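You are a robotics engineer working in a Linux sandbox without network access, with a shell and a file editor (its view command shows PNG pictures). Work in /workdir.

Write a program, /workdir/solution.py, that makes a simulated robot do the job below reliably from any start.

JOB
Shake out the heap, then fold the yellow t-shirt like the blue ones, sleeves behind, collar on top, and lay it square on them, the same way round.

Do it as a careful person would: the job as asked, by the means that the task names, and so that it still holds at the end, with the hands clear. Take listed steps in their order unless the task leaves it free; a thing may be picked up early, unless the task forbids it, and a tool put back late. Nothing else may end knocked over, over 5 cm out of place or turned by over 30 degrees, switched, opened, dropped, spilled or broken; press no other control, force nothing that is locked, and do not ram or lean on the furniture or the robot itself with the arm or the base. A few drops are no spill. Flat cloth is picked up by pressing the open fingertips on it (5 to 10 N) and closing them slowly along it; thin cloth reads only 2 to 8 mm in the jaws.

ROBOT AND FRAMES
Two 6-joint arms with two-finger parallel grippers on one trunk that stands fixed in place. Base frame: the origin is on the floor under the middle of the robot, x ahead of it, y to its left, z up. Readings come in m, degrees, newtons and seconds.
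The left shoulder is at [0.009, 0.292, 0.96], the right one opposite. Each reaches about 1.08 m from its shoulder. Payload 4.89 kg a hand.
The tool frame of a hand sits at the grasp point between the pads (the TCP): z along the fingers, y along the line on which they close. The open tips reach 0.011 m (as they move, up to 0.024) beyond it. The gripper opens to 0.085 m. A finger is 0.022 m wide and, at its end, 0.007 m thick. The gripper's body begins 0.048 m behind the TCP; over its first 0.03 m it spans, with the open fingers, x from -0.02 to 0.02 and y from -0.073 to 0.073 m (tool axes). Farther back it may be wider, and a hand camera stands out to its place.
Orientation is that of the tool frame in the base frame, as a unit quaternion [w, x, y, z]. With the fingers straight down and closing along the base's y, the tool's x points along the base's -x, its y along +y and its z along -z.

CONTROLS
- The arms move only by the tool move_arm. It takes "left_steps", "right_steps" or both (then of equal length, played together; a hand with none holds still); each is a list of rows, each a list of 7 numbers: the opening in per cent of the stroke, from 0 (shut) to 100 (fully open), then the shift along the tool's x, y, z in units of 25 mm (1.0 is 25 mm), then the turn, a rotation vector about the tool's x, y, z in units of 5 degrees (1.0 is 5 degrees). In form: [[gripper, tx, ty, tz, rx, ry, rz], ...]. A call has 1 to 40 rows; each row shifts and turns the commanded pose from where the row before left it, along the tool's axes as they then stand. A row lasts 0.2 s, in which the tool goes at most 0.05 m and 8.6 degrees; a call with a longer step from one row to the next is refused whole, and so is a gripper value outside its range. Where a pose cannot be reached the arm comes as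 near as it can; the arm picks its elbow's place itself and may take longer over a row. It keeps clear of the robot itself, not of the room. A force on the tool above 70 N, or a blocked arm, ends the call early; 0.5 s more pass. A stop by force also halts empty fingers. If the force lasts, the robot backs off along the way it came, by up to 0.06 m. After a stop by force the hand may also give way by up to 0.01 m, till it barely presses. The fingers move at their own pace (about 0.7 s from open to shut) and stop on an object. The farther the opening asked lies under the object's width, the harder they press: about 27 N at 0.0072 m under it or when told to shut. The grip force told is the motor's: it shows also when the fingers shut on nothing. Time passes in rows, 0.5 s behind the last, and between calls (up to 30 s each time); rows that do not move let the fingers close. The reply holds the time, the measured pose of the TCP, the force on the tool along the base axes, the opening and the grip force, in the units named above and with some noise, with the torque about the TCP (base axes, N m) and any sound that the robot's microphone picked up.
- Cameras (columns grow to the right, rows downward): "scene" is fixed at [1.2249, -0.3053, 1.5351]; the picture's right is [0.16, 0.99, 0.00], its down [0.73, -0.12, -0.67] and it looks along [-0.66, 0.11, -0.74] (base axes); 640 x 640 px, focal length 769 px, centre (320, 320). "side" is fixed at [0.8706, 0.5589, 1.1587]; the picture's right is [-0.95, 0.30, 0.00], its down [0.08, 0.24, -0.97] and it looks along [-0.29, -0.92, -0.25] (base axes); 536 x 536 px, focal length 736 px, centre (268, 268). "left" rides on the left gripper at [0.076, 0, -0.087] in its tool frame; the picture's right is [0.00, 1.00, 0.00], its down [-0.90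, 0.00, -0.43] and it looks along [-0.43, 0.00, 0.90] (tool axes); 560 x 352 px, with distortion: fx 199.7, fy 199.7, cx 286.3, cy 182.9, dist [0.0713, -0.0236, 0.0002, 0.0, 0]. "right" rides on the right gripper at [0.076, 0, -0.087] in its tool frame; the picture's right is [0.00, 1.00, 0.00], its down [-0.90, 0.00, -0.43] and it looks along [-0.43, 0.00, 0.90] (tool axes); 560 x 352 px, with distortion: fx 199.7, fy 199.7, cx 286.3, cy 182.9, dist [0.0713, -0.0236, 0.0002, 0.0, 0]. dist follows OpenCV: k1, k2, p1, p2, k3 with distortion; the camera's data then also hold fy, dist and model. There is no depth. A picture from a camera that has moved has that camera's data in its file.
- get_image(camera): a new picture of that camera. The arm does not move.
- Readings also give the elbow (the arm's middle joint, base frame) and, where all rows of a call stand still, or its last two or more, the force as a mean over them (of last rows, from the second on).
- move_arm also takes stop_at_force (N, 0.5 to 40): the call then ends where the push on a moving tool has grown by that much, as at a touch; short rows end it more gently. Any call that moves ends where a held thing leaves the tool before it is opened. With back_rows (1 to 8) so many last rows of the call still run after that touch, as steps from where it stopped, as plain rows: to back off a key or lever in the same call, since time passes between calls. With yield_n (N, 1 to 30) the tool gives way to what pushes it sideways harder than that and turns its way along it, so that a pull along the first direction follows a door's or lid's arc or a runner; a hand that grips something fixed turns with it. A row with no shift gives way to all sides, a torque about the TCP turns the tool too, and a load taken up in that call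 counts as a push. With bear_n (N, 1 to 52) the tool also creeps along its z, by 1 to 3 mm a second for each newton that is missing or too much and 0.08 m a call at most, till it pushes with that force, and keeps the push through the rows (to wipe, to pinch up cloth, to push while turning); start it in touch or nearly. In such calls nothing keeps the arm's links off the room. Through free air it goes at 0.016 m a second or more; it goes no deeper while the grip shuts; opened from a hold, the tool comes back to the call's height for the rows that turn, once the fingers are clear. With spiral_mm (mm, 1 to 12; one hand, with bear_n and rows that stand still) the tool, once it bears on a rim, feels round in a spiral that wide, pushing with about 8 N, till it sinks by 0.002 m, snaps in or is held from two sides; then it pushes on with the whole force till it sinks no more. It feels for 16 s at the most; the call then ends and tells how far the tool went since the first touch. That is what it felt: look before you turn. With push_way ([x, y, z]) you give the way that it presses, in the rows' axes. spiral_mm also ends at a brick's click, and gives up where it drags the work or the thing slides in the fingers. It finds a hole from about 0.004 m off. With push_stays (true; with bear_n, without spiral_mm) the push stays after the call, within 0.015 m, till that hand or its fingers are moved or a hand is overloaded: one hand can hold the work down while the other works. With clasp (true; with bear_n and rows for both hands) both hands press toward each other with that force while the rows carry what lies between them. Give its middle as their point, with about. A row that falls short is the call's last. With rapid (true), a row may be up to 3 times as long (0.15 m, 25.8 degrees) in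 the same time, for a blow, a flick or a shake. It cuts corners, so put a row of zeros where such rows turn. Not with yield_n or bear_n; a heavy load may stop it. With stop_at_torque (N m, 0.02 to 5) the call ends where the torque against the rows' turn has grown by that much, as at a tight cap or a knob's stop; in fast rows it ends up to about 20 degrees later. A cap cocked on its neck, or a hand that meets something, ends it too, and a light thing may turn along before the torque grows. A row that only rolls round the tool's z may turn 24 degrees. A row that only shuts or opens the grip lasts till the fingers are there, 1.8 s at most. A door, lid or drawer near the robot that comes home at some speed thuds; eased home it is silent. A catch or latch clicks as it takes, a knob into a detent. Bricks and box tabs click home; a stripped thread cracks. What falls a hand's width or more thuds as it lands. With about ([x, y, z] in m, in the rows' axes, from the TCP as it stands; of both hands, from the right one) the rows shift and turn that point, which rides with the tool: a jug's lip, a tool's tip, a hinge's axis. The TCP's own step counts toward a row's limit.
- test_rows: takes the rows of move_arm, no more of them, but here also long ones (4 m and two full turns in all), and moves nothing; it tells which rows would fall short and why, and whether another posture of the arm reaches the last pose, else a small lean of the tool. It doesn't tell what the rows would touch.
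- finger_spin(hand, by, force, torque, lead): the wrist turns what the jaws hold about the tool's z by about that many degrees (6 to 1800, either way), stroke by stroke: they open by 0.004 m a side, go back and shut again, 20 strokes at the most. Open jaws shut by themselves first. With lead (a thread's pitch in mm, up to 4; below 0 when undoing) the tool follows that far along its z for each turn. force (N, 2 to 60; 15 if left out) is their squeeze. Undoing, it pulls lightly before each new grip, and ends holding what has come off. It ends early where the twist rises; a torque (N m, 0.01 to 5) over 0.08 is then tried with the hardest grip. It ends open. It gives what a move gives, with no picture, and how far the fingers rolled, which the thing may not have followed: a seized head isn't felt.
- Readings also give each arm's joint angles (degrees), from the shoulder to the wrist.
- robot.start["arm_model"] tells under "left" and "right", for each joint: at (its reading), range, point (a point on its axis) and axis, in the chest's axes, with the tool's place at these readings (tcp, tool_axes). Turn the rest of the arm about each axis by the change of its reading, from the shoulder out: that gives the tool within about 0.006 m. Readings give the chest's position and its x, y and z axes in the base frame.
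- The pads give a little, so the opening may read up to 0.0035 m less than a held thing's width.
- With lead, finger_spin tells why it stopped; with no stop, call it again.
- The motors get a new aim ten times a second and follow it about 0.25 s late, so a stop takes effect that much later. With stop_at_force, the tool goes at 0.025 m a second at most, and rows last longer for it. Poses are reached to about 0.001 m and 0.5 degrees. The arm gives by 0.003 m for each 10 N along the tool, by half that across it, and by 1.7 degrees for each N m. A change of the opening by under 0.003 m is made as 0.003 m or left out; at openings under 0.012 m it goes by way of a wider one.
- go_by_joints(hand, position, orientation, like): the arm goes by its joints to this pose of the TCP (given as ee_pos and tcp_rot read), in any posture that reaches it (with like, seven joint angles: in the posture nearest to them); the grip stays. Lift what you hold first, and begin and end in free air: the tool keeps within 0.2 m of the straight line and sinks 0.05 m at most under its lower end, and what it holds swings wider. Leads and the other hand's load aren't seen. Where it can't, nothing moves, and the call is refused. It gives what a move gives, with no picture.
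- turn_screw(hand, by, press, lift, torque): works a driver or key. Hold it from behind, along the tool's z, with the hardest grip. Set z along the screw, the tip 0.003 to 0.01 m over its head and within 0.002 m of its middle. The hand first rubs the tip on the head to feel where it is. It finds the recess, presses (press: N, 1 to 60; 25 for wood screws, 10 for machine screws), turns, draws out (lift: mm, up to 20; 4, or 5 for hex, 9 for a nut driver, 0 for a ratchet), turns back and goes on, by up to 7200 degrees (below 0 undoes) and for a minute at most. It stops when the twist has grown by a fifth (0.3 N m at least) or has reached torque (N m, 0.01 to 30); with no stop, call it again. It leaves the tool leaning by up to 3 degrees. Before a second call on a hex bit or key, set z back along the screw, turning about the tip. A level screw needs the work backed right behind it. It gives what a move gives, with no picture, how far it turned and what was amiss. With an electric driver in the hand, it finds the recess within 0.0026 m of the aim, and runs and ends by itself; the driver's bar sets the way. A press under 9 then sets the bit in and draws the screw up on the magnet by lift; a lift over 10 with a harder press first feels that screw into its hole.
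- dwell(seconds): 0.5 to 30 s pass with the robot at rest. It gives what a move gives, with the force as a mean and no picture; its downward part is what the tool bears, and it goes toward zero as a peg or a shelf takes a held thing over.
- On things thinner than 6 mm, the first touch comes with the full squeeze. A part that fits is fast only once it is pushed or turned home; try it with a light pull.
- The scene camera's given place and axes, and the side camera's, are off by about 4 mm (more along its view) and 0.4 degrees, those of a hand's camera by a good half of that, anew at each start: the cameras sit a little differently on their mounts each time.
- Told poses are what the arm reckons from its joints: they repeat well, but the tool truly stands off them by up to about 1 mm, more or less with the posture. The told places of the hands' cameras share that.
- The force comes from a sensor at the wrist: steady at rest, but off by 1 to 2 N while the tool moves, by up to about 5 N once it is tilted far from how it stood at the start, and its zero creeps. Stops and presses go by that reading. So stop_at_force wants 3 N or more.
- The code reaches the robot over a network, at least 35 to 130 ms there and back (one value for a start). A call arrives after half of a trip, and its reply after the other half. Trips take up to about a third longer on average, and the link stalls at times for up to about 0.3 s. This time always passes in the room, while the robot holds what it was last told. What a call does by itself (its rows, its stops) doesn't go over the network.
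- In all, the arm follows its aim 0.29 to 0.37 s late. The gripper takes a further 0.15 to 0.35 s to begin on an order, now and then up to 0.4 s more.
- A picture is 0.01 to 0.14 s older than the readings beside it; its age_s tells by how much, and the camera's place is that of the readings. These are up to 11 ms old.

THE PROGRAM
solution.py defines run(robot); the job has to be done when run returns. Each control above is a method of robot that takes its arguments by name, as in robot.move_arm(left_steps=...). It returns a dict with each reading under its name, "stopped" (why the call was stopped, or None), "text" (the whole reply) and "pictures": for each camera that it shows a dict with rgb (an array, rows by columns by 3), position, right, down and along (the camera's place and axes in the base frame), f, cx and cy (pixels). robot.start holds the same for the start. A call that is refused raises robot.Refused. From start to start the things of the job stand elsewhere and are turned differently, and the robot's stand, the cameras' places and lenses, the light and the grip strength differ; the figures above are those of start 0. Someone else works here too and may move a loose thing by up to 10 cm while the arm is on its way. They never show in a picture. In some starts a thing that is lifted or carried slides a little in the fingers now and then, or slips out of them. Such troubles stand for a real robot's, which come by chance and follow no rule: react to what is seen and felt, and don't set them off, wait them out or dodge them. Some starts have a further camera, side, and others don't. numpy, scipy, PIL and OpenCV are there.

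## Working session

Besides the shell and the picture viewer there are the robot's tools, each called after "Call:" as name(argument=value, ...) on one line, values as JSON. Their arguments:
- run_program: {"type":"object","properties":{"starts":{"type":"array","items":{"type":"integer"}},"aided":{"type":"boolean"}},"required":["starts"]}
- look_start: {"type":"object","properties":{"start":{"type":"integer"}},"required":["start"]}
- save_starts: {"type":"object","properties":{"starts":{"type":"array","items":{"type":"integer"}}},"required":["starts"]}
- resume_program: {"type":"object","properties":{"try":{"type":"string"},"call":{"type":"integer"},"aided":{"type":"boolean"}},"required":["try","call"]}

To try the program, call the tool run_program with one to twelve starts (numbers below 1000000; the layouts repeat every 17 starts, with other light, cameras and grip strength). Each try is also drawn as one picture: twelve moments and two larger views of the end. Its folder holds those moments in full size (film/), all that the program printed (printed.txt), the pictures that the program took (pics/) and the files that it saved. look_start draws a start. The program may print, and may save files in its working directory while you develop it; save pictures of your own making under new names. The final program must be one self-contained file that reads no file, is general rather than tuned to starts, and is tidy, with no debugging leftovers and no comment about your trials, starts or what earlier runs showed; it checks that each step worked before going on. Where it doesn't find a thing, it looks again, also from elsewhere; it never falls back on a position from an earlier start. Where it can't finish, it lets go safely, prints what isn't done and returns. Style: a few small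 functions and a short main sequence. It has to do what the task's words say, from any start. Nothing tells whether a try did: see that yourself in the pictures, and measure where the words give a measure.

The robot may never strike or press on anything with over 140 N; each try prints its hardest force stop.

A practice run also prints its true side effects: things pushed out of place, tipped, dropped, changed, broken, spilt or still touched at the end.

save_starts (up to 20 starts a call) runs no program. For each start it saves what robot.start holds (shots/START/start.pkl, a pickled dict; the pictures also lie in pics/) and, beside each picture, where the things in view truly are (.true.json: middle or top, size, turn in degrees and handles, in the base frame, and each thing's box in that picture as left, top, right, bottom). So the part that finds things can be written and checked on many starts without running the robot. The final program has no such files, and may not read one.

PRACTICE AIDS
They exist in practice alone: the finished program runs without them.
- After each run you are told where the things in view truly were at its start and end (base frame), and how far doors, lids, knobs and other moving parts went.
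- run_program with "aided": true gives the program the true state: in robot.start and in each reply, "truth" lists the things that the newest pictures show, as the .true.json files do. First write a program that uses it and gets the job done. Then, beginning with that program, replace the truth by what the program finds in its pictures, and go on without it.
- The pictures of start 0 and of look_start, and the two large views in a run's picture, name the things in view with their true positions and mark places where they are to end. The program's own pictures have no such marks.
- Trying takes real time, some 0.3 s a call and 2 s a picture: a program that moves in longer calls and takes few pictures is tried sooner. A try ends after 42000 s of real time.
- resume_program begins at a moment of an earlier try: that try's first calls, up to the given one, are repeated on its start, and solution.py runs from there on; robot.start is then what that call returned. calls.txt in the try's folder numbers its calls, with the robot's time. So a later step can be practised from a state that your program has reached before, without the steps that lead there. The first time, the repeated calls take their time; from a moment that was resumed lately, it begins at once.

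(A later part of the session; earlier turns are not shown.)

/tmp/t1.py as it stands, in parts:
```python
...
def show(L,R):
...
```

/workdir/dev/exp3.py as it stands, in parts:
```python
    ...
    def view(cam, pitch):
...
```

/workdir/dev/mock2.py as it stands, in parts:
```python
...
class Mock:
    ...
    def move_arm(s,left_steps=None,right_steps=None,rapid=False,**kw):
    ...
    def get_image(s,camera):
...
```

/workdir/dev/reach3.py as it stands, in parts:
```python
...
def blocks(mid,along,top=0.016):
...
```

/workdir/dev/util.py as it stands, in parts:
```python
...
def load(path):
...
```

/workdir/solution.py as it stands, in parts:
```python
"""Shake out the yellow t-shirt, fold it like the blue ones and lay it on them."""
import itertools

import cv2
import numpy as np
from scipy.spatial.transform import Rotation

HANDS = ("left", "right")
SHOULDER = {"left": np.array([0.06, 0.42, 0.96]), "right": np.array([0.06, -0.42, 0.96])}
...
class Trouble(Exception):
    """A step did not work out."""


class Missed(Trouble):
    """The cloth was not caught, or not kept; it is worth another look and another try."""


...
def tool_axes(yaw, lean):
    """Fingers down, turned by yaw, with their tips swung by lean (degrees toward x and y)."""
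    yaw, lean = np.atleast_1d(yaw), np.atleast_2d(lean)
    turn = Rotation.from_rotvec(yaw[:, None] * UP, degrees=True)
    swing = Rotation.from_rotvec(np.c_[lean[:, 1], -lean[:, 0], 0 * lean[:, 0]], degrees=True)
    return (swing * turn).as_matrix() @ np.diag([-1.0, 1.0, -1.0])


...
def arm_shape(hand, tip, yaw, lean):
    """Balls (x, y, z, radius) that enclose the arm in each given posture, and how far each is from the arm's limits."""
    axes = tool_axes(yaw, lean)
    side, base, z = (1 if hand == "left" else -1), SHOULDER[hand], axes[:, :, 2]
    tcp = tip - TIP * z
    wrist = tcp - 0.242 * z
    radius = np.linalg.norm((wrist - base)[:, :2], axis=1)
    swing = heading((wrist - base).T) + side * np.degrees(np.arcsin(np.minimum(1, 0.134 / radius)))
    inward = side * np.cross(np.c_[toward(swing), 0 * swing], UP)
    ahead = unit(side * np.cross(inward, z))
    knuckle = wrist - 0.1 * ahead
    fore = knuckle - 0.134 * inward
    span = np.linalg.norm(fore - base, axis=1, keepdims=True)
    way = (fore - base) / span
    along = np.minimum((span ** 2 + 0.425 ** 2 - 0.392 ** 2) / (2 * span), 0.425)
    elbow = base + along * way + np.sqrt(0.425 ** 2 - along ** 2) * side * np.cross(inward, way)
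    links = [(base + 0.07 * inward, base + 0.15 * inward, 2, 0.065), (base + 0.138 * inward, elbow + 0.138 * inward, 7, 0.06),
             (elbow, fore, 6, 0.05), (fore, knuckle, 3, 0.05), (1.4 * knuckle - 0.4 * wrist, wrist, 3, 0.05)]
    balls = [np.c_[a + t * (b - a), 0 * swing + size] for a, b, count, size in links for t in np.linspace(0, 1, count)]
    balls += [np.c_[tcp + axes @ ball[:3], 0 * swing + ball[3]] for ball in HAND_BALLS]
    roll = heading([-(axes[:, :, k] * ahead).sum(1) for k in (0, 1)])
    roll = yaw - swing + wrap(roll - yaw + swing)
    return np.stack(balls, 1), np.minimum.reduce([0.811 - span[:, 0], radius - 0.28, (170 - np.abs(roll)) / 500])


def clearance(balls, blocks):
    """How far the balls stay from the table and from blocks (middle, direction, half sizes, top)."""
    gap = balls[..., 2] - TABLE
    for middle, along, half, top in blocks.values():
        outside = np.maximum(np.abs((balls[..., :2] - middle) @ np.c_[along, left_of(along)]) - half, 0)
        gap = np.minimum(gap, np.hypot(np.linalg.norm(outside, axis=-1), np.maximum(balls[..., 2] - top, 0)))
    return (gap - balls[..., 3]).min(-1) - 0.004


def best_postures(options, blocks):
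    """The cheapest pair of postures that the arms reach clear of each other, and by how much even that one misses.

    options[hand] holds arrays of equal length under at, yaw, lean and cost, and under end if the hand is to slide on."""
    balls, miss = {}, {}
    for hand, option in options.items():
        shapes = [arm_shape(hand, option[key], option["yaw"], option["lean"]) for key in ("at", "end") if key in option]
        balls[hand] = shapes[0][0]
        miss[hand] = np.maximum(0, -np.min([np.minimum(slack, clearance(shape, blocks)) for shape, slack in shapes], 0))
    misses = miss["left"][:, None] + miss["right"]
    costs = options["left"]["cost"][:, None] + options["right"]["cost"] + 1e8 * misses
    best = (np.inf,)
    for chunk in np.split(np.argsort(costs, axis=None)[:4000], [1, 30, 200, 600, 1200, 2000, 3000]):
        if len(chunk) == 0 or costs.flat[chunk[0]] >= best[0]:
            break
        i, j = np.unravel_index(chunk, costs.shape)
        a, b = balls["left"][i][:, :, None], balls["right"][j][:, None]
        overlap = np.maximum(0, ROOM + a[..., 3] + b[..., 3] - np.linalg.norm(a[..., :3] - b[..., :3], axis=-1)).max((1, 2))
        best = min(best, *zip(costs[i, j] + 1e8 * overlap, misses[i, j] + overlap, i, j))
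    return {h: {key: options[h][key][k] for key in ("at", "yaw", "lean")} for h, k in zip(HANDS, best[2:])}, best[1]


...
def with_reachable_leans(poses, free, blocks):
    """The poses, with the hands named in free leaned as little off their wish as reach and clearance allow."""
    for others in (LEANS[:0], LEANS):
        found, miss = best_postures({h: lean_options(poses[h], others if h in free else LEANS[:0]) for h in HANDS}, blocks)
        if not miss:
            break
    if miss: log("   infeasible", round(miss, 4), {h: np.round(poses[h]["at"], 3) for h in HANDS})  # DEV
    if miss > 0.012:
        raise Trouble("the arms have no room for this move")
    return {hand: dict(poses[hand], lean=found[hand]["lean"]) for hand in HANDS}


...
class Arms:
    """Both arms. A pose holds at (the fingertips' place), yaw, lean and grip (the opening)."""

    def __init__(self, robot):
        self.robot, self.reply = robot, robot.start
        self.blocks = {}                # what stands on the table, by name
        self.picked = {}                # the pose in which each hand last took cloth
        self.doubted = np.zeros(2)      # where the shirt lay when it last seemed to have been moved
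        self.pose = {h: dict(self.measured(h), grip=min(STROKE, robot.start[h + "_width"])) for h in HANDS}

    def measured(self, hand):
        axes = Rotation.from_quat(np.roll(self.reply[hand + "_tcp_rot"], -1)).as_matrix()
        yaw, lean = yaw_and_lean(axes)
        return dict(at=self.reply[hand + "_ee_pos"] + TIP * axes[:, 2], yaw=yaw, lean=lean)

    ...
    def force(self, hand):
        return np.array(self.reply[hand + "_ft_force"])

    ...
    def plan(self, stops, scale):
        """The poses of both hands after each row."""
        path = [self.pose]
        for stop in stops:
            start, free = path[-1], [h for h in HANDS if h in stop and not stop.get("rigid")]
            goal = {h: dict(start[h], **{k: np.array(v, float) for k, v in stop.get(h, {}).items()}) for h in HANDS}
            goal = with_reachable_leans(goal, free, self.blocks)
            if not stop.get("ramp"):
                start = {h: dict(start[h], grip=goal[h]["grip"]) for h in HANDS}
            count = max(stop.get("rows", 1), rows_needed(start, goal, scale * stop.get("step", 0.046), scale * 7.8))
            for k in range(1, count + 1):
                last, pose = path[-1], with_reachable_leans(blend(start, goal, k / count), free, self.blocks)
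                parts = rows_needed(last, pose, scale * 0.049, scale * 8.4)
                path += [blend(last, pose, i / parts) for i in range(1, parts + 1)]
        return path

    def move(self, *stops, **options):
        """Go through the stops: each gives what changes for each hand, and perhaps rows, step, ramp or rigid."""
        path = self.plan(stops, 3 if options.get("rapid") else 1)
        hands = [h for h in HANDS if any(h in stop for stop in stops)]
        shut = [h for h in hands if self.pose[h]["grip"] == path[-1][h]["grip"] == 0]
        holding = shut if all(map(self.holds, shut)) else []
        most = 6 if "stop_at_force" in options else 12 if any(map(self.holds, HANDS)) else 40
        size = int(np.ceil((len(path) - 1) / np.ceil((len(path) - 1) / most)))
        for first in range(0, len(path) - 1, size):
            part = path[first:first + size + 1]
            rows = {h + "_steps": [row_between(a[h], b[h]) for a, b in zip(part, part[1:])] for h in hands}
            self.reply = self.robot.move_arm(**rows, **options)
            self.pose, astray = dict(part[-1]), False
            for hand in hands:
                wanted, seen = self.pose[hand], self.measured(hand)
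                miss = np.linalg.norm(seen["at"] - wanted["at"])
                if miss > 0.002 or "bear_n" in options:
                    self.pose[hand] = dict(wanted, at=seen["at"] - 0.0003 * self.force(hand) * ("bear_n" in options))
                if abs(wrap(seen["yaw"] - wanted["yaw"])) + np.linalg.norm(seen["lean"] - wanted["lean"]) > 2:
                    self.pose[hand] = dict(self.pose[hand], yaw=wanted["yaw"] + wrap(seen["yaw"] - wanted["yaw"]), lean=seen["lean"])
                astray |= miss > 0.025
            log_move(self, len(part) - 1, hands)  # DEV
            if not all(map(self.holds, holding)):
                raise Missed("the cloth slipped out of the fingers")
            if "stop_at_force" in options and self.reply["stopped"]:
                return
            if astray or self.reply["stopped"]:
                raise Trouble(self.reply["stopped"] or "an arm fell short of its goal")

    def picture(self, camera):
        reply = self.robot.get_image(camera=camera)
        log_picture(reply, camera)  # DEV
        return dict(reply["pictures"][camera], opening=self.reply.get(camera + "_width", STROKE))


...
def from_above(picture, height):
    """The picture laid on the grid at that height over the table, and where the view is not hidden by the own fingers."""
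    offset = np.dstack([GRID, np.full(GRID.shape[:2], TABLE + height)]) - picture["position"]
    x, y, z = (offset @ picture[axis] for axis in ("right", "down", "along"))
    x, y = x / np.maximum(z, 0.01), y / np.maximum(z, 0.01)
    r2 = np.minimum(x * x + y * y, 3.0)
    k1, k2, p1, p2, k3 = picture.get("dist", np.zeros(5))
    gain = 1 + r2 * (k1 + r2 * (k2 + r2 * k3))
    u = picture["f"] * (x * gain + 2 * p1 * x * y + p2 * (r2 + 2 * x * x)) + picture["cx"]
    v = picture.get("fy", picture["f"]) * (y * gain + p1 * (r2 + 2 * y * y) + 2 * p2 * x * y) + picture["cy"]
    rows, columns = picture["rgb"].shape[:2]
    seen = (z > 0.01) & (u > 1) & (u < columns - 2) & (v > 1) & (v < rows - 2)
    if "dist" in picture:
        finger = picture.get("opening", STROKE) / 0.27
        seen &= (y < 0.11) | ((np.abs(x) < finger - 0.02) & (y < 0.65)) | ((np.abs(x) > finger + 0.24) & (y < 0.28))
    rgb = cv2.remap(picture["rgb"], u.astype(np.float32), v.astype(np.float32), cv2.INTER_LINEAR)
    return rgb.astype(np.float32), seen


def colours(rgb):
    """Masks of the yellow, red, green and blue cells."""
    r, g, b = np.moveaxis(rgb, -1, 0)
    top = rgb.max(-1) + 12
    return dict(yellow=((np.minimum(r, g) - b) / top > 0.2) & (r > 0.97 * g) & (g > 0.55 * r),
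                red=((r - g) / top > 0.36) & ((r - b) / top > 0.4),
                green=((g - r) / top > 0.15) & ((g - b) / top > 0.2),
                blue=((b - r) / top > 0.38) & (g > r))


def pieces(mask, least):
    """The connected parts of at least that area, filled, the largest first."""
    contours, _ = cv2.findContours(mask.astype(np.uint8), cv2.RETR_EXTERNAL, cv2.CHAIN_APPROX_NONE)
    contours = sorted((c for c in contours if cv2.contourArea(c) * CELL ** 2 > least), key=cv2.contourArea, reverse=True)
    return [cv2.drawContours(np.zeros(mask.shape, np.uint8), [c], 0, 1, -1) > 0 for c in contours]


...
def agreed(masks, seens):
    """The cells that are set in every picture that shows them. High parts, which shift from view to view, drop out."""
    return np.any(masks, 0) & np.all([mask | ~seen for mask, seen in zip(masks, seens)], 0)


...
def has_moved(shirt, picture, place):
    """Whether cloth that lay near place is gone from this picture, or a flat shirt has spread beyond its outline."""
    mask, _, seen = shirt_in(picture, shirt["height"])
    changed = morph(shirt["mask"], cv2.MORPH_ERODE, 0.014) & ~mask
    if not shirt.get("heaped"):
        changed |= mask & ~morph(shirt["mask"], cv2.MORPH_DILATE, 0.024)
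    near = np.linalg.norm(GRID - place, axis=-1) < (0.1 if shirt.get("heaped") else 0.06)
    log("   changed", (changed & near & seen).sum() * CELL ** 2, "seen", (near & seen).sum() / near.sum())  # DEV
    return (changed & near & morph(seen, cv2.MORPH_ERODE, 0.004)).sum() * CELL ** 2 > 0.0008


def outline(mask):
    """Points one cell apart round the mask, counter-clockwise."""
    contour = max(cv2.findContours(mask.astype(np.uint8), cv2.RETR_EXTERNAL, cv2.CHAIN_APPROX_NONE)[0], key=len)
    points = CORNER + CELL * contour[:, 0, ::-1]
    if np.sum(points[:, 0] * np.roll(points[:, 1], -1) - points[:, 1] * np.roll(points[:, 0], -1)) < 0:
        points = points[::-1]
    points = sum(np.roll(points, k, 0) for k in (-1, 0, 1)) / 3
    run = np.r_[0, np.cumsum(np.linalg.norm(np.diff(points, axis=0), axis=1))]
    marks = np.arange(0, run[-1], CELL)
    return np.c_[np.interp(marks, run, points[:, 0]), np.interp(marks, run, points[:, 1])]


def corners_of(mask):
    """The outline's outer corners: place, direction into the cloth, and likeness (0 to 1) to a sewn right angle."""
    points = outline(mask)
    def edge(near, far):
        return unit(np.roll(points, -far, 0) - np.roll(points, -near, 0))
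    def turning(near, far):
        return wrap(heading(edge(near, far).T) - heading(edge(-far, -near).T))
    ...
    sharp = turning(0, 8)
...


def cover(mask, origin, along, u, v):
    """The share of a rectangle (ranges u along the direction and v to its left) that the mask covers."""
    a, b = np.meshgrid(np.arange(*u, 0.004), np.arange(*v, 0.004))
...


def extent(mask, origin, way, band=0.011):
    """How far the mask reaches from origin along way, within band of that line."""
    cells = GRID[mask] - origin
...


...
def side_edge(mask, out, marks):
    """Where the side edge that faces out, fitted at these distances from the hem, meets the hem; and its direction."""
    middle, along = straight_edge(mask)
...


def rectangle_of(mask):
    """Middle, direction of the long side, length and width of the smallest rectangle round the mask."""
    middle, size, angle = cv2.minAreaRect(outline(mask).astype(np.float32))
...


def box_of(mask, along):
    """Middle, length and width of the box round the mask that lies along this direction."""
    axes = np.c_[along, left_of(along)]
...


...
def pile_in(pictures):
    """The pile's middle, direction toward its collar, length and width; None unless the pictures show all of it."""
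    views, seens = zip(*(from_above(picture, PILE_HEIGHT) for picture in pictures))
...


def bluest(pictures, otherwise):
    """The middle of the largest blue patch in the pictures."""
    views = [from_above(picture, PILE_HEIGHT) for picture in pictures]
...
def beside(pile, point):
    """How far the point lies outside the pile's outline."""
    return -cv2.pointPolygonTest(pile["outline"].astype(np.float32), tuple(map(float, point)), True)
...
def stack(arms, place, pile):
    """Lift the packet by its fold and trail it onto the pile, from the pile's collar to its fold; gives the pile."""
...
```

```bash
mkdir -p /workdir/dev/fin; cd /workdir/dev; cp ../solution.py ref_dev.py; cat > fin/a.py <<'E'
"""Shake out the yellow t-shirt, fold it like the blue ones and lay it on them.

The shirt is shaken out by two corners and trailed out on its face, collar toward the robot, in a lane beside the
pile. Its sides are turned onto its back, its upper half is rolled over the lower, and the packet is trailed onto
the pile. Every step begins with a look from a hand's camera, which also checks the step before it.

Lengths are in metres, angles in degrees, and places in the base frame.
"""
import itertools

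import cv2
import numpy as np
from scipy.spatial.transform import Rotation

HANDS = ("left", "right")
UP = np.array([0.0, 0.0, 1.0])
AHEAD = np.array([1.0, 0.0])
TABLE = 0.739  # height of the table top


class Trouble(Exception):
    """A step did not work out."""


class Missed(Trouble):
    """The cloth was not caught, or not kept; it is worth another look and another try."""


# ---------------------------------------------------------------------------------------------------- geometry

def unit(v):
    return v / np.maximum(np.linalg.norm(v, axis=-1, keepdims=True), 1e-9)


def heading(v):
    return np.degrees(np.arctan2(v[1], v[0]))


def toward(degrees):
    return np.stack([np.cos(np.radians(degrees)), np.sin(np.radians(degrees))], -1)


def left_of(v):
    return np.array([-v[1], v[0]])


def frame(way):
    """The columns of this matrix point along way and to its left."""
    return np.c_[way, left_of(way)]


def wrap(degrees):
    return (degrees + 180) % 360 - 180


def above(xy, height):
    return np.array([xy[0], xy[1], TABLE + height])


# ---------------------------------------------------------------------------------------------------- the arms

SHOULDER = {"left": np.array([0.06, 0.42, 0.96]), "right": np.array([0.06, -0.42, 0.96])}
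PARK = {"left": (0.45, 0.80, 1.10), "right": (0.45, -0.35, 1.10)}
STROKE = 0.085  # widest opening of the jaws
TIP = 0.024  # from the TCP to the ends of the shut fingers
DOWN = np.diag([-1.0, 1.0, -1.0])  # the tool's axes with the fingers straight down
HAND_BALLS = np.array([(0, 0, -0.19, 0.048), (0, 0, -0.145, 0.047), (0, 0, -0.1, 0.042), (0, 0.038, -0.055, 0.024),
                       (0, -0.038, -0.055, 0.024), (0, 0, -0.02, 0.018), (0.081, 0, -0.098, 0.026)])
ROOM = np.full((28, 28), 0.02)  # gaps between the two arms' balls: 2 of the shoulder, 7 of the upper arm, hand last
ROOM[:9, :-7] = ROOM[:-7, :9] = 0.014
ROOM[8] = ROOM[:, 8] = 0.03
ROOM[:2, -7:] = ROOM[-7:, :2] = 0.04
LEANS = np.array([(a, b) for a in range(-60, 61, 6) for b in range(-60, 61, 6) if np.hypot(a, b) <= 60], float)
NO_LEANS = LEANS[:0]


def tool_axes(yaw, lean):
    """Fingers down, turned by yaw, with their tips swung by lean (degrees toward x and y)."""
    yaw, lean = np.atleast_1d(yaw), np.atleast_2d(lean)
    turn = Rotation.from_rotvec(yaw[:, None] * UP, degrees=True)
    swing = Rotation.from_rotvec(np.c_[lean[:, 1], -lean[:, 0], 0 * lean[:, 0]], degrees=True)
    return (swing * turn).as_matrix() @ DOWN


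def yaw_and_lean(axes):
    z = axes[:, 2]
    lean = unit(z[:2]) * np.degrees(np.arccos(np.clip(-z[2], -1, 1)))
    return heading(-(tool_axes(0.0, lean)[0] @ DOWN).T @ axes[:, 0]), lean


def arm_shape(hand, tip, yaw, lean):
    """Balls (x, y, z, radius) that enclose the arm in each given posture, and how far each is from the arm's limits."""
    upper_arm, forearm, offset = 0.425, 0.392, 0.134
    axes = tool_axes(yaw, lean)
    side, base, z = (1 if hand == "left" else -1), SHOULDER[hand], axes[:, :, 2]
    tcp = tip - TIP * z
    wrist = tcp - 0.242 * z
    radius = np.linalg.norm((wrist - base)[:, :2], axis=1)
    swing = heading((wrist - base).T) + side * np.degrees(np.arcsin(np.minimum(1, offset / radius)))
    inward = side * np.cross(np.c_[toward(swing), 0 * swing], UP)
    ahead = unit(side * np.cross(inward, z))
    knuckle = wrist - 0.1 * ahead
    fore = knuckle - offset * inward
    span = np.linalg.norm(fore - base, axis=1, keepdims=True)
    way = (fore - base) / span
    along = np.minimum((span ** 2 + upper_arm ** 2 - forearm ** 2) / (2 * span), upper_arm)
    elbow = base + along * way + np.sqrt(upper_arm ** 2 - along ** 2) * side * np.cross(inward, way)
    links = [(base + 0.07 * inward, base + 0.15 * inward, 2, 0.065),
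             (base + 0.138 * inward, elbow + 0.138 * inward, 7, 0.06),
             (elbow, fore, 6, 0.05), (fore, knuckle, 3, 0.05), (1.4 * knuckle - 0.4 * wrist, wrist, 3, 0.05)]
    balls = [np.c_[a + t * (b - a), 0 * swing + size] for a, b, count, size in links for t in np.linspace(0, 1, count)]
    balls += [np.c_[tcp + axes @ ball[:3], 0 * swing + ball[3]] for ball in HAND_BALLS]
    roll = heading([-(axes[:, :, k] * ahead).sum(1) for k in (0, 1)])
    roll = yaw - swing + wrap(roll - yaw + swing)
    return np.stack(balls, 1), np.minimum.reduce([0.811 - span[:, 0], radius - 0.28, (170 - np.abs(roll)) / 500])


def clearance(balls, blocks):
    """How far the balls stay from the table and from blocks (middle, direction, half sizes, top)."""
    gap = balls[..., 2] - TABLE
    for middle, along, half, top in blocks.values():
        outside = np.maximum(np.abs((balls[..., :2] - middle) @ frame(along)) - half, 0)
        gap = np.minimum(gap, np.hypot(np.linalg.norm(outside, axis=-1), np.maximum(balls[..., 2] - top, 0)))
    return (gap - balls[..., 3]).min(-1) - 0.004


def best_postures(options, blocks):
    """The cheapest pair of postures that the arms reach clear of each other, and by how much even that one misses.

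    options[hand] holds arrays of equal length under at, yaw, lean and cost, and under end if the hand is to slide on.
    """
    balls, miss = {}, {}
    for hand, option in options.items():
        shapes = [arm_shape(hand, option[key], option["yaw"], option["lean"]) for key in ("at", "end") if key in option]
        slack = np.min([np.minimum(to_limit, clearance(shape, blocks)) for shape, to_limit in shapes], 0)
        balls[hand], miss[hand] = shapes[0][0], np.maximum(0, -slack)
    misses = miss["left"][:, None] + miss["right"]
    costs = options["left"]["cost"][:, None] + options["right"]["cost"] + 1e8 * misses
    best = (np.inf,)
    for chunk in np.split(np.argsort(costs, axis=None)[:4000], [1, 30, 200, 600, 1200, 2000, 3000]):
        if len(chunk) == 0 or costs.flat[chunk[0]] >= best[0]:
            break
        i, j = np.unravel_index(chunk, costs.shape)
        a, b = balls["left"][i][:, :, None], balls["right"][j][:, None]
        apart = np.linalg.norm(a[..., :3] - b[..., :3], axis=-1)
        overlap = np.maximum(0, ROOM + a[..., 3] + b[..., 3] - apart).max((1, 2))
        best = min(best, *zip(costs[i, j] + 1e8 * overlap, misses[i, j] + overlap, i, j))
    return {h: {key: options[h][key][k] for key in ("at", "yaw", "lean")} for h, k in zip(HANDS, best[2:])}, best[1]


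def lean_options(pose, others=NO_LEANS):
    """The pose as it is, and with each of the other leans."""
    leans = np.vstack([pose["lean"], others])
    return dict(at=np.tile(pose["at"], (len(leans), 1)), yaw=np.full(len(leans), pose["yaw"]), lean=leans,
                cost=((leans - pose["lean"]) ** 2).sum(1))


def with_reachable_leans(poses, free, blocks):
    """The poses, with the hands named in free leaned as little off their wish as reach and clearance allow."""
    for others in (NO_LEANS, LEANS):
        options = {h: lean_options(poses[h], others if h in free else NO_LEANS) for h in HANDS}
        found, miss = best_postures(options, blocks)
        if not miss:
            break
    if miss > 0.012:
        raise Trouble("the arms have no room for this move")
    return {hand: dict(poses[hand], lean=found[hand]["lean"]) for hand in HANDS}


def blend(a, b, t):
    return {h: {key: a[h][key] + t * (b[h][key] - a[h][key]) for key in a[h]} for h in HANDS}


def tcp_pose(pose):
    axes = tool_axes(pose["yaw"], pose["lean"])[0]
    return pose["at"] - TIP * axes[:, 2], axes


def row_between(a, b):
    """The row of move_arm that leads from pose a to pose b."""
    (p, r), (q, s) = tcp_pose(a), tcp_pose(b)
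    turn = Rotation.from_matrix(r.T @ s).as_rotvec(degrees=True)
    return [float(v) for v in (np.clip(100 * b["grip"] / STROKE, 0, 100), *(r.T @ (q - p) / 0.025), *(turn / 5))]


def rows_needed(a, b, step, turn):
    rows = np.array([row_between(a[h], b[h]) for h in HANDS])
    shifts, turns = np.linalg.norm(rows[:, 1:4], axis=1) * 0.025, np.linalg.norm(rows[:, 4:], axis=1) * 5
    return max(1, int(np.ceil(max(shifts.max() / step, turns.max() / turn))))


class Arms:
    """Both arms. A pose holds at (the fingertips' place), yaw, lean and grip (the opening)."""

    def __init__(self, robot):
        self.robot, self.reply = robot, robot.start
        self.blocks = {}  # what stands on or at the table, by name
        self.picked = {}  # the pose in which each hand last took cloth
        self.doubted = np.zeros(2)  # where the shirt lay when it last seemed to have been moved
        self.pose = {h: dict(self.measured(h), grip=min(STROKE, robot.start[h + "_width"])) for h in HANDS}

    def measured(self, hand):
        axes = Rotation.from_quat(np.roll(self.reply[hand + "_tcp_rot"], -1)).as_matrix()
        yaw, lean = yaw_and_lean(axes)
        return dict(at=self.reply[hand + "_ee_pos"] + TIP * axes[:, 2], yaw=yaw, lean=lean)

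    def at(self, hand):
        return self.pose[hand]["at"].copy()

    def between(self):
        return (self.at("left") + self.at("right"))[:2] / 2

    def span(self):
        return np.linalg.norm(self.at("left") - self.at("right"))

    def force(self, hand):
        return np.array(self.reply[hand + "_ft_force"])

    def holds(self, hand):
        return self.pose[hand]["grip"] == 0 and 0.0008 < self.reply[hand + "_width"] < 0.03

    def picture(self, hand):
        return dict(self.robot.get_image(camera=hand)["pictures"][hand], opening=self.reply[hand + "_width"])

    def choose(self, options):
        """The best of the options for the hands named there, and its miss; the other hand counts as parked."""
        parked = {h: lean_options(dict(at=PARK[h], yaw=0.0, lean=np.zeros(2))) for h in HANDS}
        for hand, option in options.items():
            outward = heading((option["at"] - SHOULDER[hand]).T) + (10 if hand == "left" else -10)
            option["yaw"] = outward + wrap(option["yaw"] - outward)
        return best_postures({**parked, **options}, self.blocks)

    def plan(self, stops, scale):
        """The poses of both hands after each row."""
        path = [self.pose]
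        for stop in stops:
            start, free = path[-1], [h for h in HANDS if h in stop and not stop.get("rigid")]
            goal = {h: dict(start[h], **{k: np.array(v, float) for k, v in stop.get(h, {}).items()}) for h in HANDS}
            goal = with_reachable_leans(goal, free, self.blocks)
            if not stop.get("ramp"):
                start = {h: dict(start[h], grip=goal[h]["grip"]) for h in HANDS}
            count = max(stop.get("rows", 1), rows_needed(start, goal, scale * stop.get("step", 0.046), scale * 7.8))
            for k in range(1, count + 1):
                last, pose = path[-1], with_reachable_leans(blend(start, goal, k / count), free, self.blocks)
                parts = rows_needed(last, pose, scale * 0.049, scale * 8.4)
                path += [blend(last, pose, i / parts) for i in range(1, parts + 1)]
        return path

    def catch_up(self, hand, pressed):
        """Go on from the measured pose where the hand is off its aim; gives how far off it is."""
        wanted, seen = self.pose[hand], self.measured(hand)
        miss, turn = np.linalg.norm(seen["at"] - wanted["at"]), wrap(seen["yaw"] - wanted["yaw"])
        if miss > 0.002 or pressed:
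            self.pose[hand] = dict(wanted, at=seen["at"] - 0.0003 * self.force(hand) * pressed)
        if abs(turn) + np.linalg.norm(seen["lean"] - wanted["lean"]) > 2:
            self.pose[hand] = dict(self.pose[hand], yaw=wanted["yaw"] + turn, lean=seen["lean"])
        return miss

    def move(self, *stops, **options):
        """Go through the stops, with these options of move_arm, and check on the way that nothing held is lost.

        A stop gives what changes for each hand, and perhaps rows (the least number), step (the longest shift in a
        row), ramp (the grip changes row by row) or rigid (the leans must be kept).
        """
        path = self.plan(stops, 3 if options.get("rapid") else 1)
        hands = [h for h in HANDS if any(h in stop for stop in stops)]
        shut = [h for h in hands if self.pose[h]["grip"] == path[-1][h]["grip"] == 0]
        holding = shut if all(map(self.holds, shut)) else []
        most = 6 if "stop_at_force" in options else 12 if any(map(self.holds, HANDS)) else 40
        size = int(np.ceil((len(path) - 1) / np.ceil((len(path) - 1) / most)))
        for first in range(0, len(path) - 1, size):
            part = path[first:first + size + 1]
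            rows = {h + "_steps": [row_between(a[h], b[h]) for a, b in zip(part, part[1:])] for h in hands}
            self.reply, self.pose = self.robot.move_arm(**rows, **options), dict(part[-1])
            miss = max(self.catch_up(hand, "bear_n" in options) for hand in hands)
            if not all(map(self.holds, holding)):
                raise Missed("the cloth slipped out of the fingers")
            if "stop_at_force" in options and self.reply["stopped"]:
                return
            if miss > 0.025 or self.reply["stopped"]:
                raise Trouble(self.reply["stopped"] or "an arm fell short of its goal")


E
cat > fin/b.py <<'E'
# ---------------------------------------------------------------------------------------------------- seeing

PILE_HEIGHT = 0.042
BODY_WIDTH = 0.315  # of the flat shirt
CELL = 0.002  # pictures are laid on a grid of such cells over the table
CORNER = np.array([0.1, -0.7])
GRID = CORNER + CELL * np.moveaxis(np.mgrid[:500, :1050], 0, -1).astype(np.float32)


def cell_of(xy):
    index = np.rint((np.asarray(xy) - CORNER) / CELL).astype(int)
    return np.clip(index[..., 0], 0, GRID.shape[0] - 1), np.clip(index[..., 1], 0, GRID.shape[1] - 1)


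def area(mask):
    return mask.sum() * CELL ** 2


def morph(mask, operation, radius):
    size = 2 * int(round(radius / CELL)) + 1
    disc = cv2.getStructuringElement(cv2.MORPH_ELLIPSE, (size, size))
    return cv2.morphologyEx(mask.astype(np.uint8), operation, disc) > 0


def from_above(picture, height):
    """The picture laid on the grid at that height over the table, and the cells that it shows past the fingers."""
    offset = np.dstack([GRID, np.full(GRID.shape[:2], TABLE + height)]) - picture["position"]
    x, y, z = (offset @ picture[axis] for axis in ("right", "down", "along"))
    x, y = x / np.maximum(z, 0.01), y / np.maximum(z, 0.01)
    r2 = np.minimum(x * x + y * y, 3.0)
    k1, k2, p1, p2, k3 = picture.get("dist", np.zeros(5))
    gain = 1 + r2 * (k1 + r2 * (k2 + r2 * k3))
    u = picture["f"] * (x * gain + 2 * p1 * x * y + p2 * (r2 + 2 * x * x)) + picture["cx"]
    v = picture.get("fy", picture["f"]) * (y * gain + p1 * (r2 + 2 * y * y) + 2 * p2 * x * y) + picture["cy"]
    rows, columns = picture["rgb"].shape[:2]
    finger = picture["opening"] / 0.27
    seen = (z > 0.01) & (u > 1) & (u < columns - 2) & (v > 1) & (v < rows - 2)
    seen &= (y < 0.11) | ((np.abs(x) < finger - 0.02) & (y < 0.65)) | ((np.abs(x) > finger + 0.24) & (y < 0.28))
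    rgb = cv2.remap(picture["rgb"], u.astype(np.float32), v.astype(np.float32), cv2.INTER_LINEAR)
    return rgb.astype(np.float32), seen


def colours(rgb):
    """Masks of the yellow, red, green and blue cells."""
    r, g, b = np.moveaxis(rgb, -1, 0)
    top = rgb.max(-1) + 12
    return dict(yellow=((np.minimum(r, g) - b) / top > 0.2) & (r > 0.97 * g) & (g > 0.55 * r),
                red=((r - g) / top > 0.36) & ((r - b) / top > 0.4),
                green=((g - r) / top > 0.15) & ((g - b) / top > 0.2),
                blue=((b - r) / top > 0.38) & (g > r))


def contours_of(mask):
    return cv2.findContours(mask.astype(np.uint8), cv2.RETR_EXTERNAL, cv2.CHAIN_APPROX_NONE)[0]


def pieces(mask, least):
    """The connected parts of at least that area, filled, the largest first."""
    contours = [c for c in contours_of(mask) if cv2.contourArea(c) * CELL ** 2 > least]
    return [cv2.drawContours(np.zeros(mask.shape, np.uint8), [c], 0, 1, -1) > 0
            for c in sorted(contours, key=cv2.contourArea, reverse=True)]


def shirt_in(picture, height):
    """The cells that the shirt covers in this picture, the red ones of its print, and the cells that are in view."""
    rgb, seen = from_above(picture, height)
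    colour = {name: mask & seen for name, mask in colours(rgb).items()}
    cloth = morph(colour["yellow"] | colour["red"] | colour["green"], cv2.MORPH_CLOSE, 0.004)
    shirt = np.zeros_like(seen)
    for piece in pieces(cloth, 0.0005):
        if colour["yellow"][piece].mean() > 0.6 and colour["green"][piece].mean() < 0.16:
            shirt |= piece
    return shirt, shirt & colour["red"], seen


def agreed(masks, seens):
    """The cells that are set in every picture that shows them. High parts, which shift from view to view, drop out."""
    return np.any(masks, 0) & np.all([mask | ~seen for mask, seen in zip(masks, seens)], 0)


def footprint(pictures, height=0.003):
    """The shirt, or None: the cells it covers, the place of its front's print if that shows, and if all is in view."""
    shirts, reds, seens = zip(*(shirt_in(picture, height) for picture in pictures))
    found = pieces(agreed(shirts, seens), 0.008)
    if not found:
        return None
    mask = found[0]
    red = np.any(reds, 0) & mask
    return dict(mask=mask, middle=GRID[mask].mean(0), prints=[GRID[red].mean(0)] if area(red) > 0.0003 else [],
                whole=np.any(seens, 0)[morph(mask, cv2.MORPH_DILATE, 0.004)].all(), height=height)


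def has_moved(shirt, picture, place):
    """Whether cloth that lay near place is gone from this picture, or a flat shirt has spread beyond its outline."""
    mask, _, seen = shirt_in(picture, shirt["height"])
    changed = morph(shirt["mask"], cv2.MORPH_ERODE, 0.014) & ~mask
    if not shirt.get("heaped"):
        changed |= mask & ~morph(shirt["mask"], cv2.MORPH_DILATE, 0.024)
    near = np.linalg.norm(GRID - place, axis=-1) < (0.1 if shirt.get("heaped") else 0.06)
    return area(changed & near & morph(seen, cv2.MORPH_ERODE, 0.004)) > 0.0008


def outline(mask):
    """Points one cell apart round the mask, counter-clockwise."""
    points = CORNER + CELL * max(contours_of(mask), key=len)[:, 0, ::-1]
    if np.sum(points[:, 0] * np.roll(points[:, 1], -1) - points[:, 1] * np.roll(points[:, 0], -1)) < 0:
        points = points[::-1]
    points = sum(np.roll(points, k, 0) for k in (-1, 0, 1)) / 3
    run = np.r_[0, np.cumsum(np.linalg.norm(np.diff(points, axis=0), axis=1))]
    marks = np.arange(0, run[-1], CELL)
    return np.c_[np.interp(marks, run, points[:, 0]), np.interp(marks, run, points[:, 1])]


def corners_of(mask):
    """The outline's outer corners: place, direction into the cloth, and likeness (0 to 1) to a sewn right angle."""
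    points = outline(mask)

    def edge(near, far):
        return unit(np.roll(points, -far, 0) - np.roll(points, -near, 0))

    def turning(near, far):
        return wrap(heading(edge(near, far).T) - heading(edge(-far, -near).T))

    sharp, inward = turning(0, 8), unit(edge(3, 15) - edge(-15, -3))
    likeness = np.exp(-((turning(3, 15) - 90) / 30) ** 2 - ((turning(1, 6) - 75) / 45) ** 2)
    peaks = (sharp > 40) & np.all([sharp >= np.roll(sharp, s) for s in range(-8, 9)], 0)
    return [dict(at=points[k], inward=inward[k], likeness=likeness[k]) for k in np.flatnonzero(peaks)]


def cover(mask, origin, along, u, v):
    """The share of a rectangle (ranges u along the direction and v to its left) that the mask covers."""
    a, b = np.meshgrid(np.arange(*u, 0.004), np.arange(*v, 0.004))
    return mask[cell_of(origin + a[..., None] * along + b[..., None] * left_of(along))].mean()


def extent(mask, origin, way, band=0.011):
    """How far the mask reaches from origin along way, within band of that line."""
    cells = GRID[mask] - origin
    return np.max(cells[np.abs(cells @ left_of(way)) < band] @ way, initial=0) + CELL / 2


def middle_line(mask, origin, along, marks):
    """The line midway between the side edges at these distances from origin: its start and direction, and the widths."""
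    left, right = np.array([[extent(mask, origin + u * along, s * left_of(along)) for u in marks] for s in (1, -1)])
    slope, offset = np.polyfit(marks, (left - right) / 2, 1)
    return origin + offset * left_of(along), unit(along + slope * left_of(along)), left + right


def straight_edge(mask, facing=0):
    """The longest straight edge that faces roughly this way: its middle, and the direction from it into the cloth."""
    points, ways = outline(mask), -toward(facing + np.arange(-55, 56))
    depth = points @ ways.T - (points @ ways.T).min(0)
    best = np.argmax(np.maximum(0, 0.02 - depth).sum(0))
    return points[depth[:, best] < 0.015].mean(0), ways[best]


def find_hem(shirt):
    """The hem, if it lies out straight: its middle, left and right corner, direction toward the collar and width."""
    mask, points = shirt["mask"], outline(shirt["mask"])
    for facing in (0, 180) if shirt["prints"] else (0,):
        middle, along = straight_edge(mask, facing)
        middle, _, widths = middle_line(mask, middle, along, (0.04, 0.06, 0.08))
        if (np.abs(widths - BODY_WIDTH).max() < 0.04 and cover(mask, middle, along, (0.015, 0.08), (-0.12, 0.12)) > 0.95
                and all((place - middle) @ along > 0.19 for place in shirt["prints"])):
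            points = points[(points - middle) @ along < 0.06]
            corners = [points[np.argmax(points @ (side * left_of(along) - along))] for side in (-1, 1)]
            return dict(middle=middle, corners=sorted(corners, key=lambda c: -c[1]), along=along, width=widths.mean())
    return None


def lies_flat(shirt, hem):
    """Whether the shirt lies on its face, collar toward the robot, with all of its body spread out."""
    mask, middle, along = shirt["mask"], hem["middle"], hem["along"]
    return (not shirt["prints"] and along @ AHEAD < -0.9 and extent(mask, middle, along, 0.08) > 0.4
            and cover(mask, middle, along, (0.015, 0.36), (-0.135, 0.135)) > 0.98)


def side_edge(mask, out, marks):
    """Where the side edge that faces out, fitted at these distances from the hem, meets the hem; and its direction."""
    middle, along = straight_edge(mask)
    out = np.sign(out @ left_of(along)) * left_of(along)
    slope, offset = np.polyfit(marks, [extent(mask, middle + u * along, out) for u in marks], 1)
    return middle + offset * out, unit(along + slope * out)


def rectangle_of(mask):
    """Middle, direction of the long side, length and width of the smallest rectangle round the mask."""
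    middle, size, angle = cv2.minAreaRect(outline(mask).astype(np.float32))
    return np.array(middle), toward(angle if size[0] > size[1] else angle + 90), max(size) + CELL, min(size) + CELL


def box_of(mask, along):
    """Middle, length and width of the box round the mask that lies along this direction."""
    low, high = np.percentile(GRID[mask] @ frame(along), [0.3, 99.7], axis=0)
    length, width = high - low + CELL
    return dict(middle=frame(along) @ (low + high) / 2, along=along, length=length, width=width)


def band_of(mask):
    """The box of a shirt with folded sides that runs away from the robot; its side edges give the direction."""
    marks = np.linspace(-0.32, 0.32, 9) * box_of(mask, AHEAD)["length"]
    _, along, widths = middle_line(mask, GRID[mask].mean(0), AHEAD, marks)
    return dict(box_of(mask, along), widths=widths)


def toward_collar(rgb, middle, along, length):
    """Of the two directions along a folded shirt, that to the end where the collar's lines show."""
    lines = np.hypot(*np.gradient(cv2.GaussianBlur(rgb.mean(-1), (0, 0), 1.2)))
    ends = [cover(lines, middle, s * along, (length / 2 - 0.07, length / 2 - 0.03), (-0.05, 0.05)) for s in (1, -1)]
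    return along if ends[0] > ends[1] else -along


def pile_in(pictures):
    """The pile's middle, direction toward its collar, length and width; None unless the pictures show all of it."""
    views, seens = zip(*(from_above(picture, PILE_HEIGHT) for picture in pictures))
    blue = agreed([colours(rgb)["blue"] & seen for rgb, seen in zip(views, seens)], seens)
    for piece in pieces(morph(blue, cv2.MORPH_OPEN, 0.004), 0.025):
        middle, along, length, width = rectangle_of(piece)
        whole = np.any(seens, 0)[morph(piece, cv2.MORPH_DILATE, 0.004)].all()
        if whole and length < 0.3 and area(piece) > 0.8 * length * width:
            return dict(middle=middle, along=toward_collar(views[0], middle, along, length), length=length,
                        width=width, outline=outline(piece)[::5])
    return None


def bluest(pictures, otherwise):
    """The middle of the largest blue patch in the pictures."""
    views = [from_above(picture, PILE_HEIGHT) for picture in pictures]
    blue = pieces(np.any([colours(rgb)["blue"] & seen for rgb, seen in views], 0), 0.008)
    return GRID[blue[0]].mean(0) if blue else otherwise


def beside(pile, point):
    """How far the point lies outside the pile's outline."""
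    return -cv2.pointPolygonTest(pile["outline"].astype(np.float32), tuple(map(float, point)), True)


E
python - <<'E'
import pickle,json,glob
for n in (0,3,12):
    s=pickle.load(open(f'/workdir/shots/{n}/start.pkl','rb'))
    print(n,{c:('dist' in p) for c,p in s['pictures'].items()})
c=0
for f in glob.glob('/workdir/runs/02*/pics/00[1-9]_*.json'):
    j=json.load(open(f))
    if ('left' in f or 'right' in f) and 'dist' not in j: c+=1
print(c)
E
```

```text
0 {'scene': False, 'right': True, 'left': True, 'side': False}
3 {'scene': False, 'right': True, 'left': True, 'side': False}
12 {'scene': False, 'right': True, 'left': True, 'side': False}
0
```

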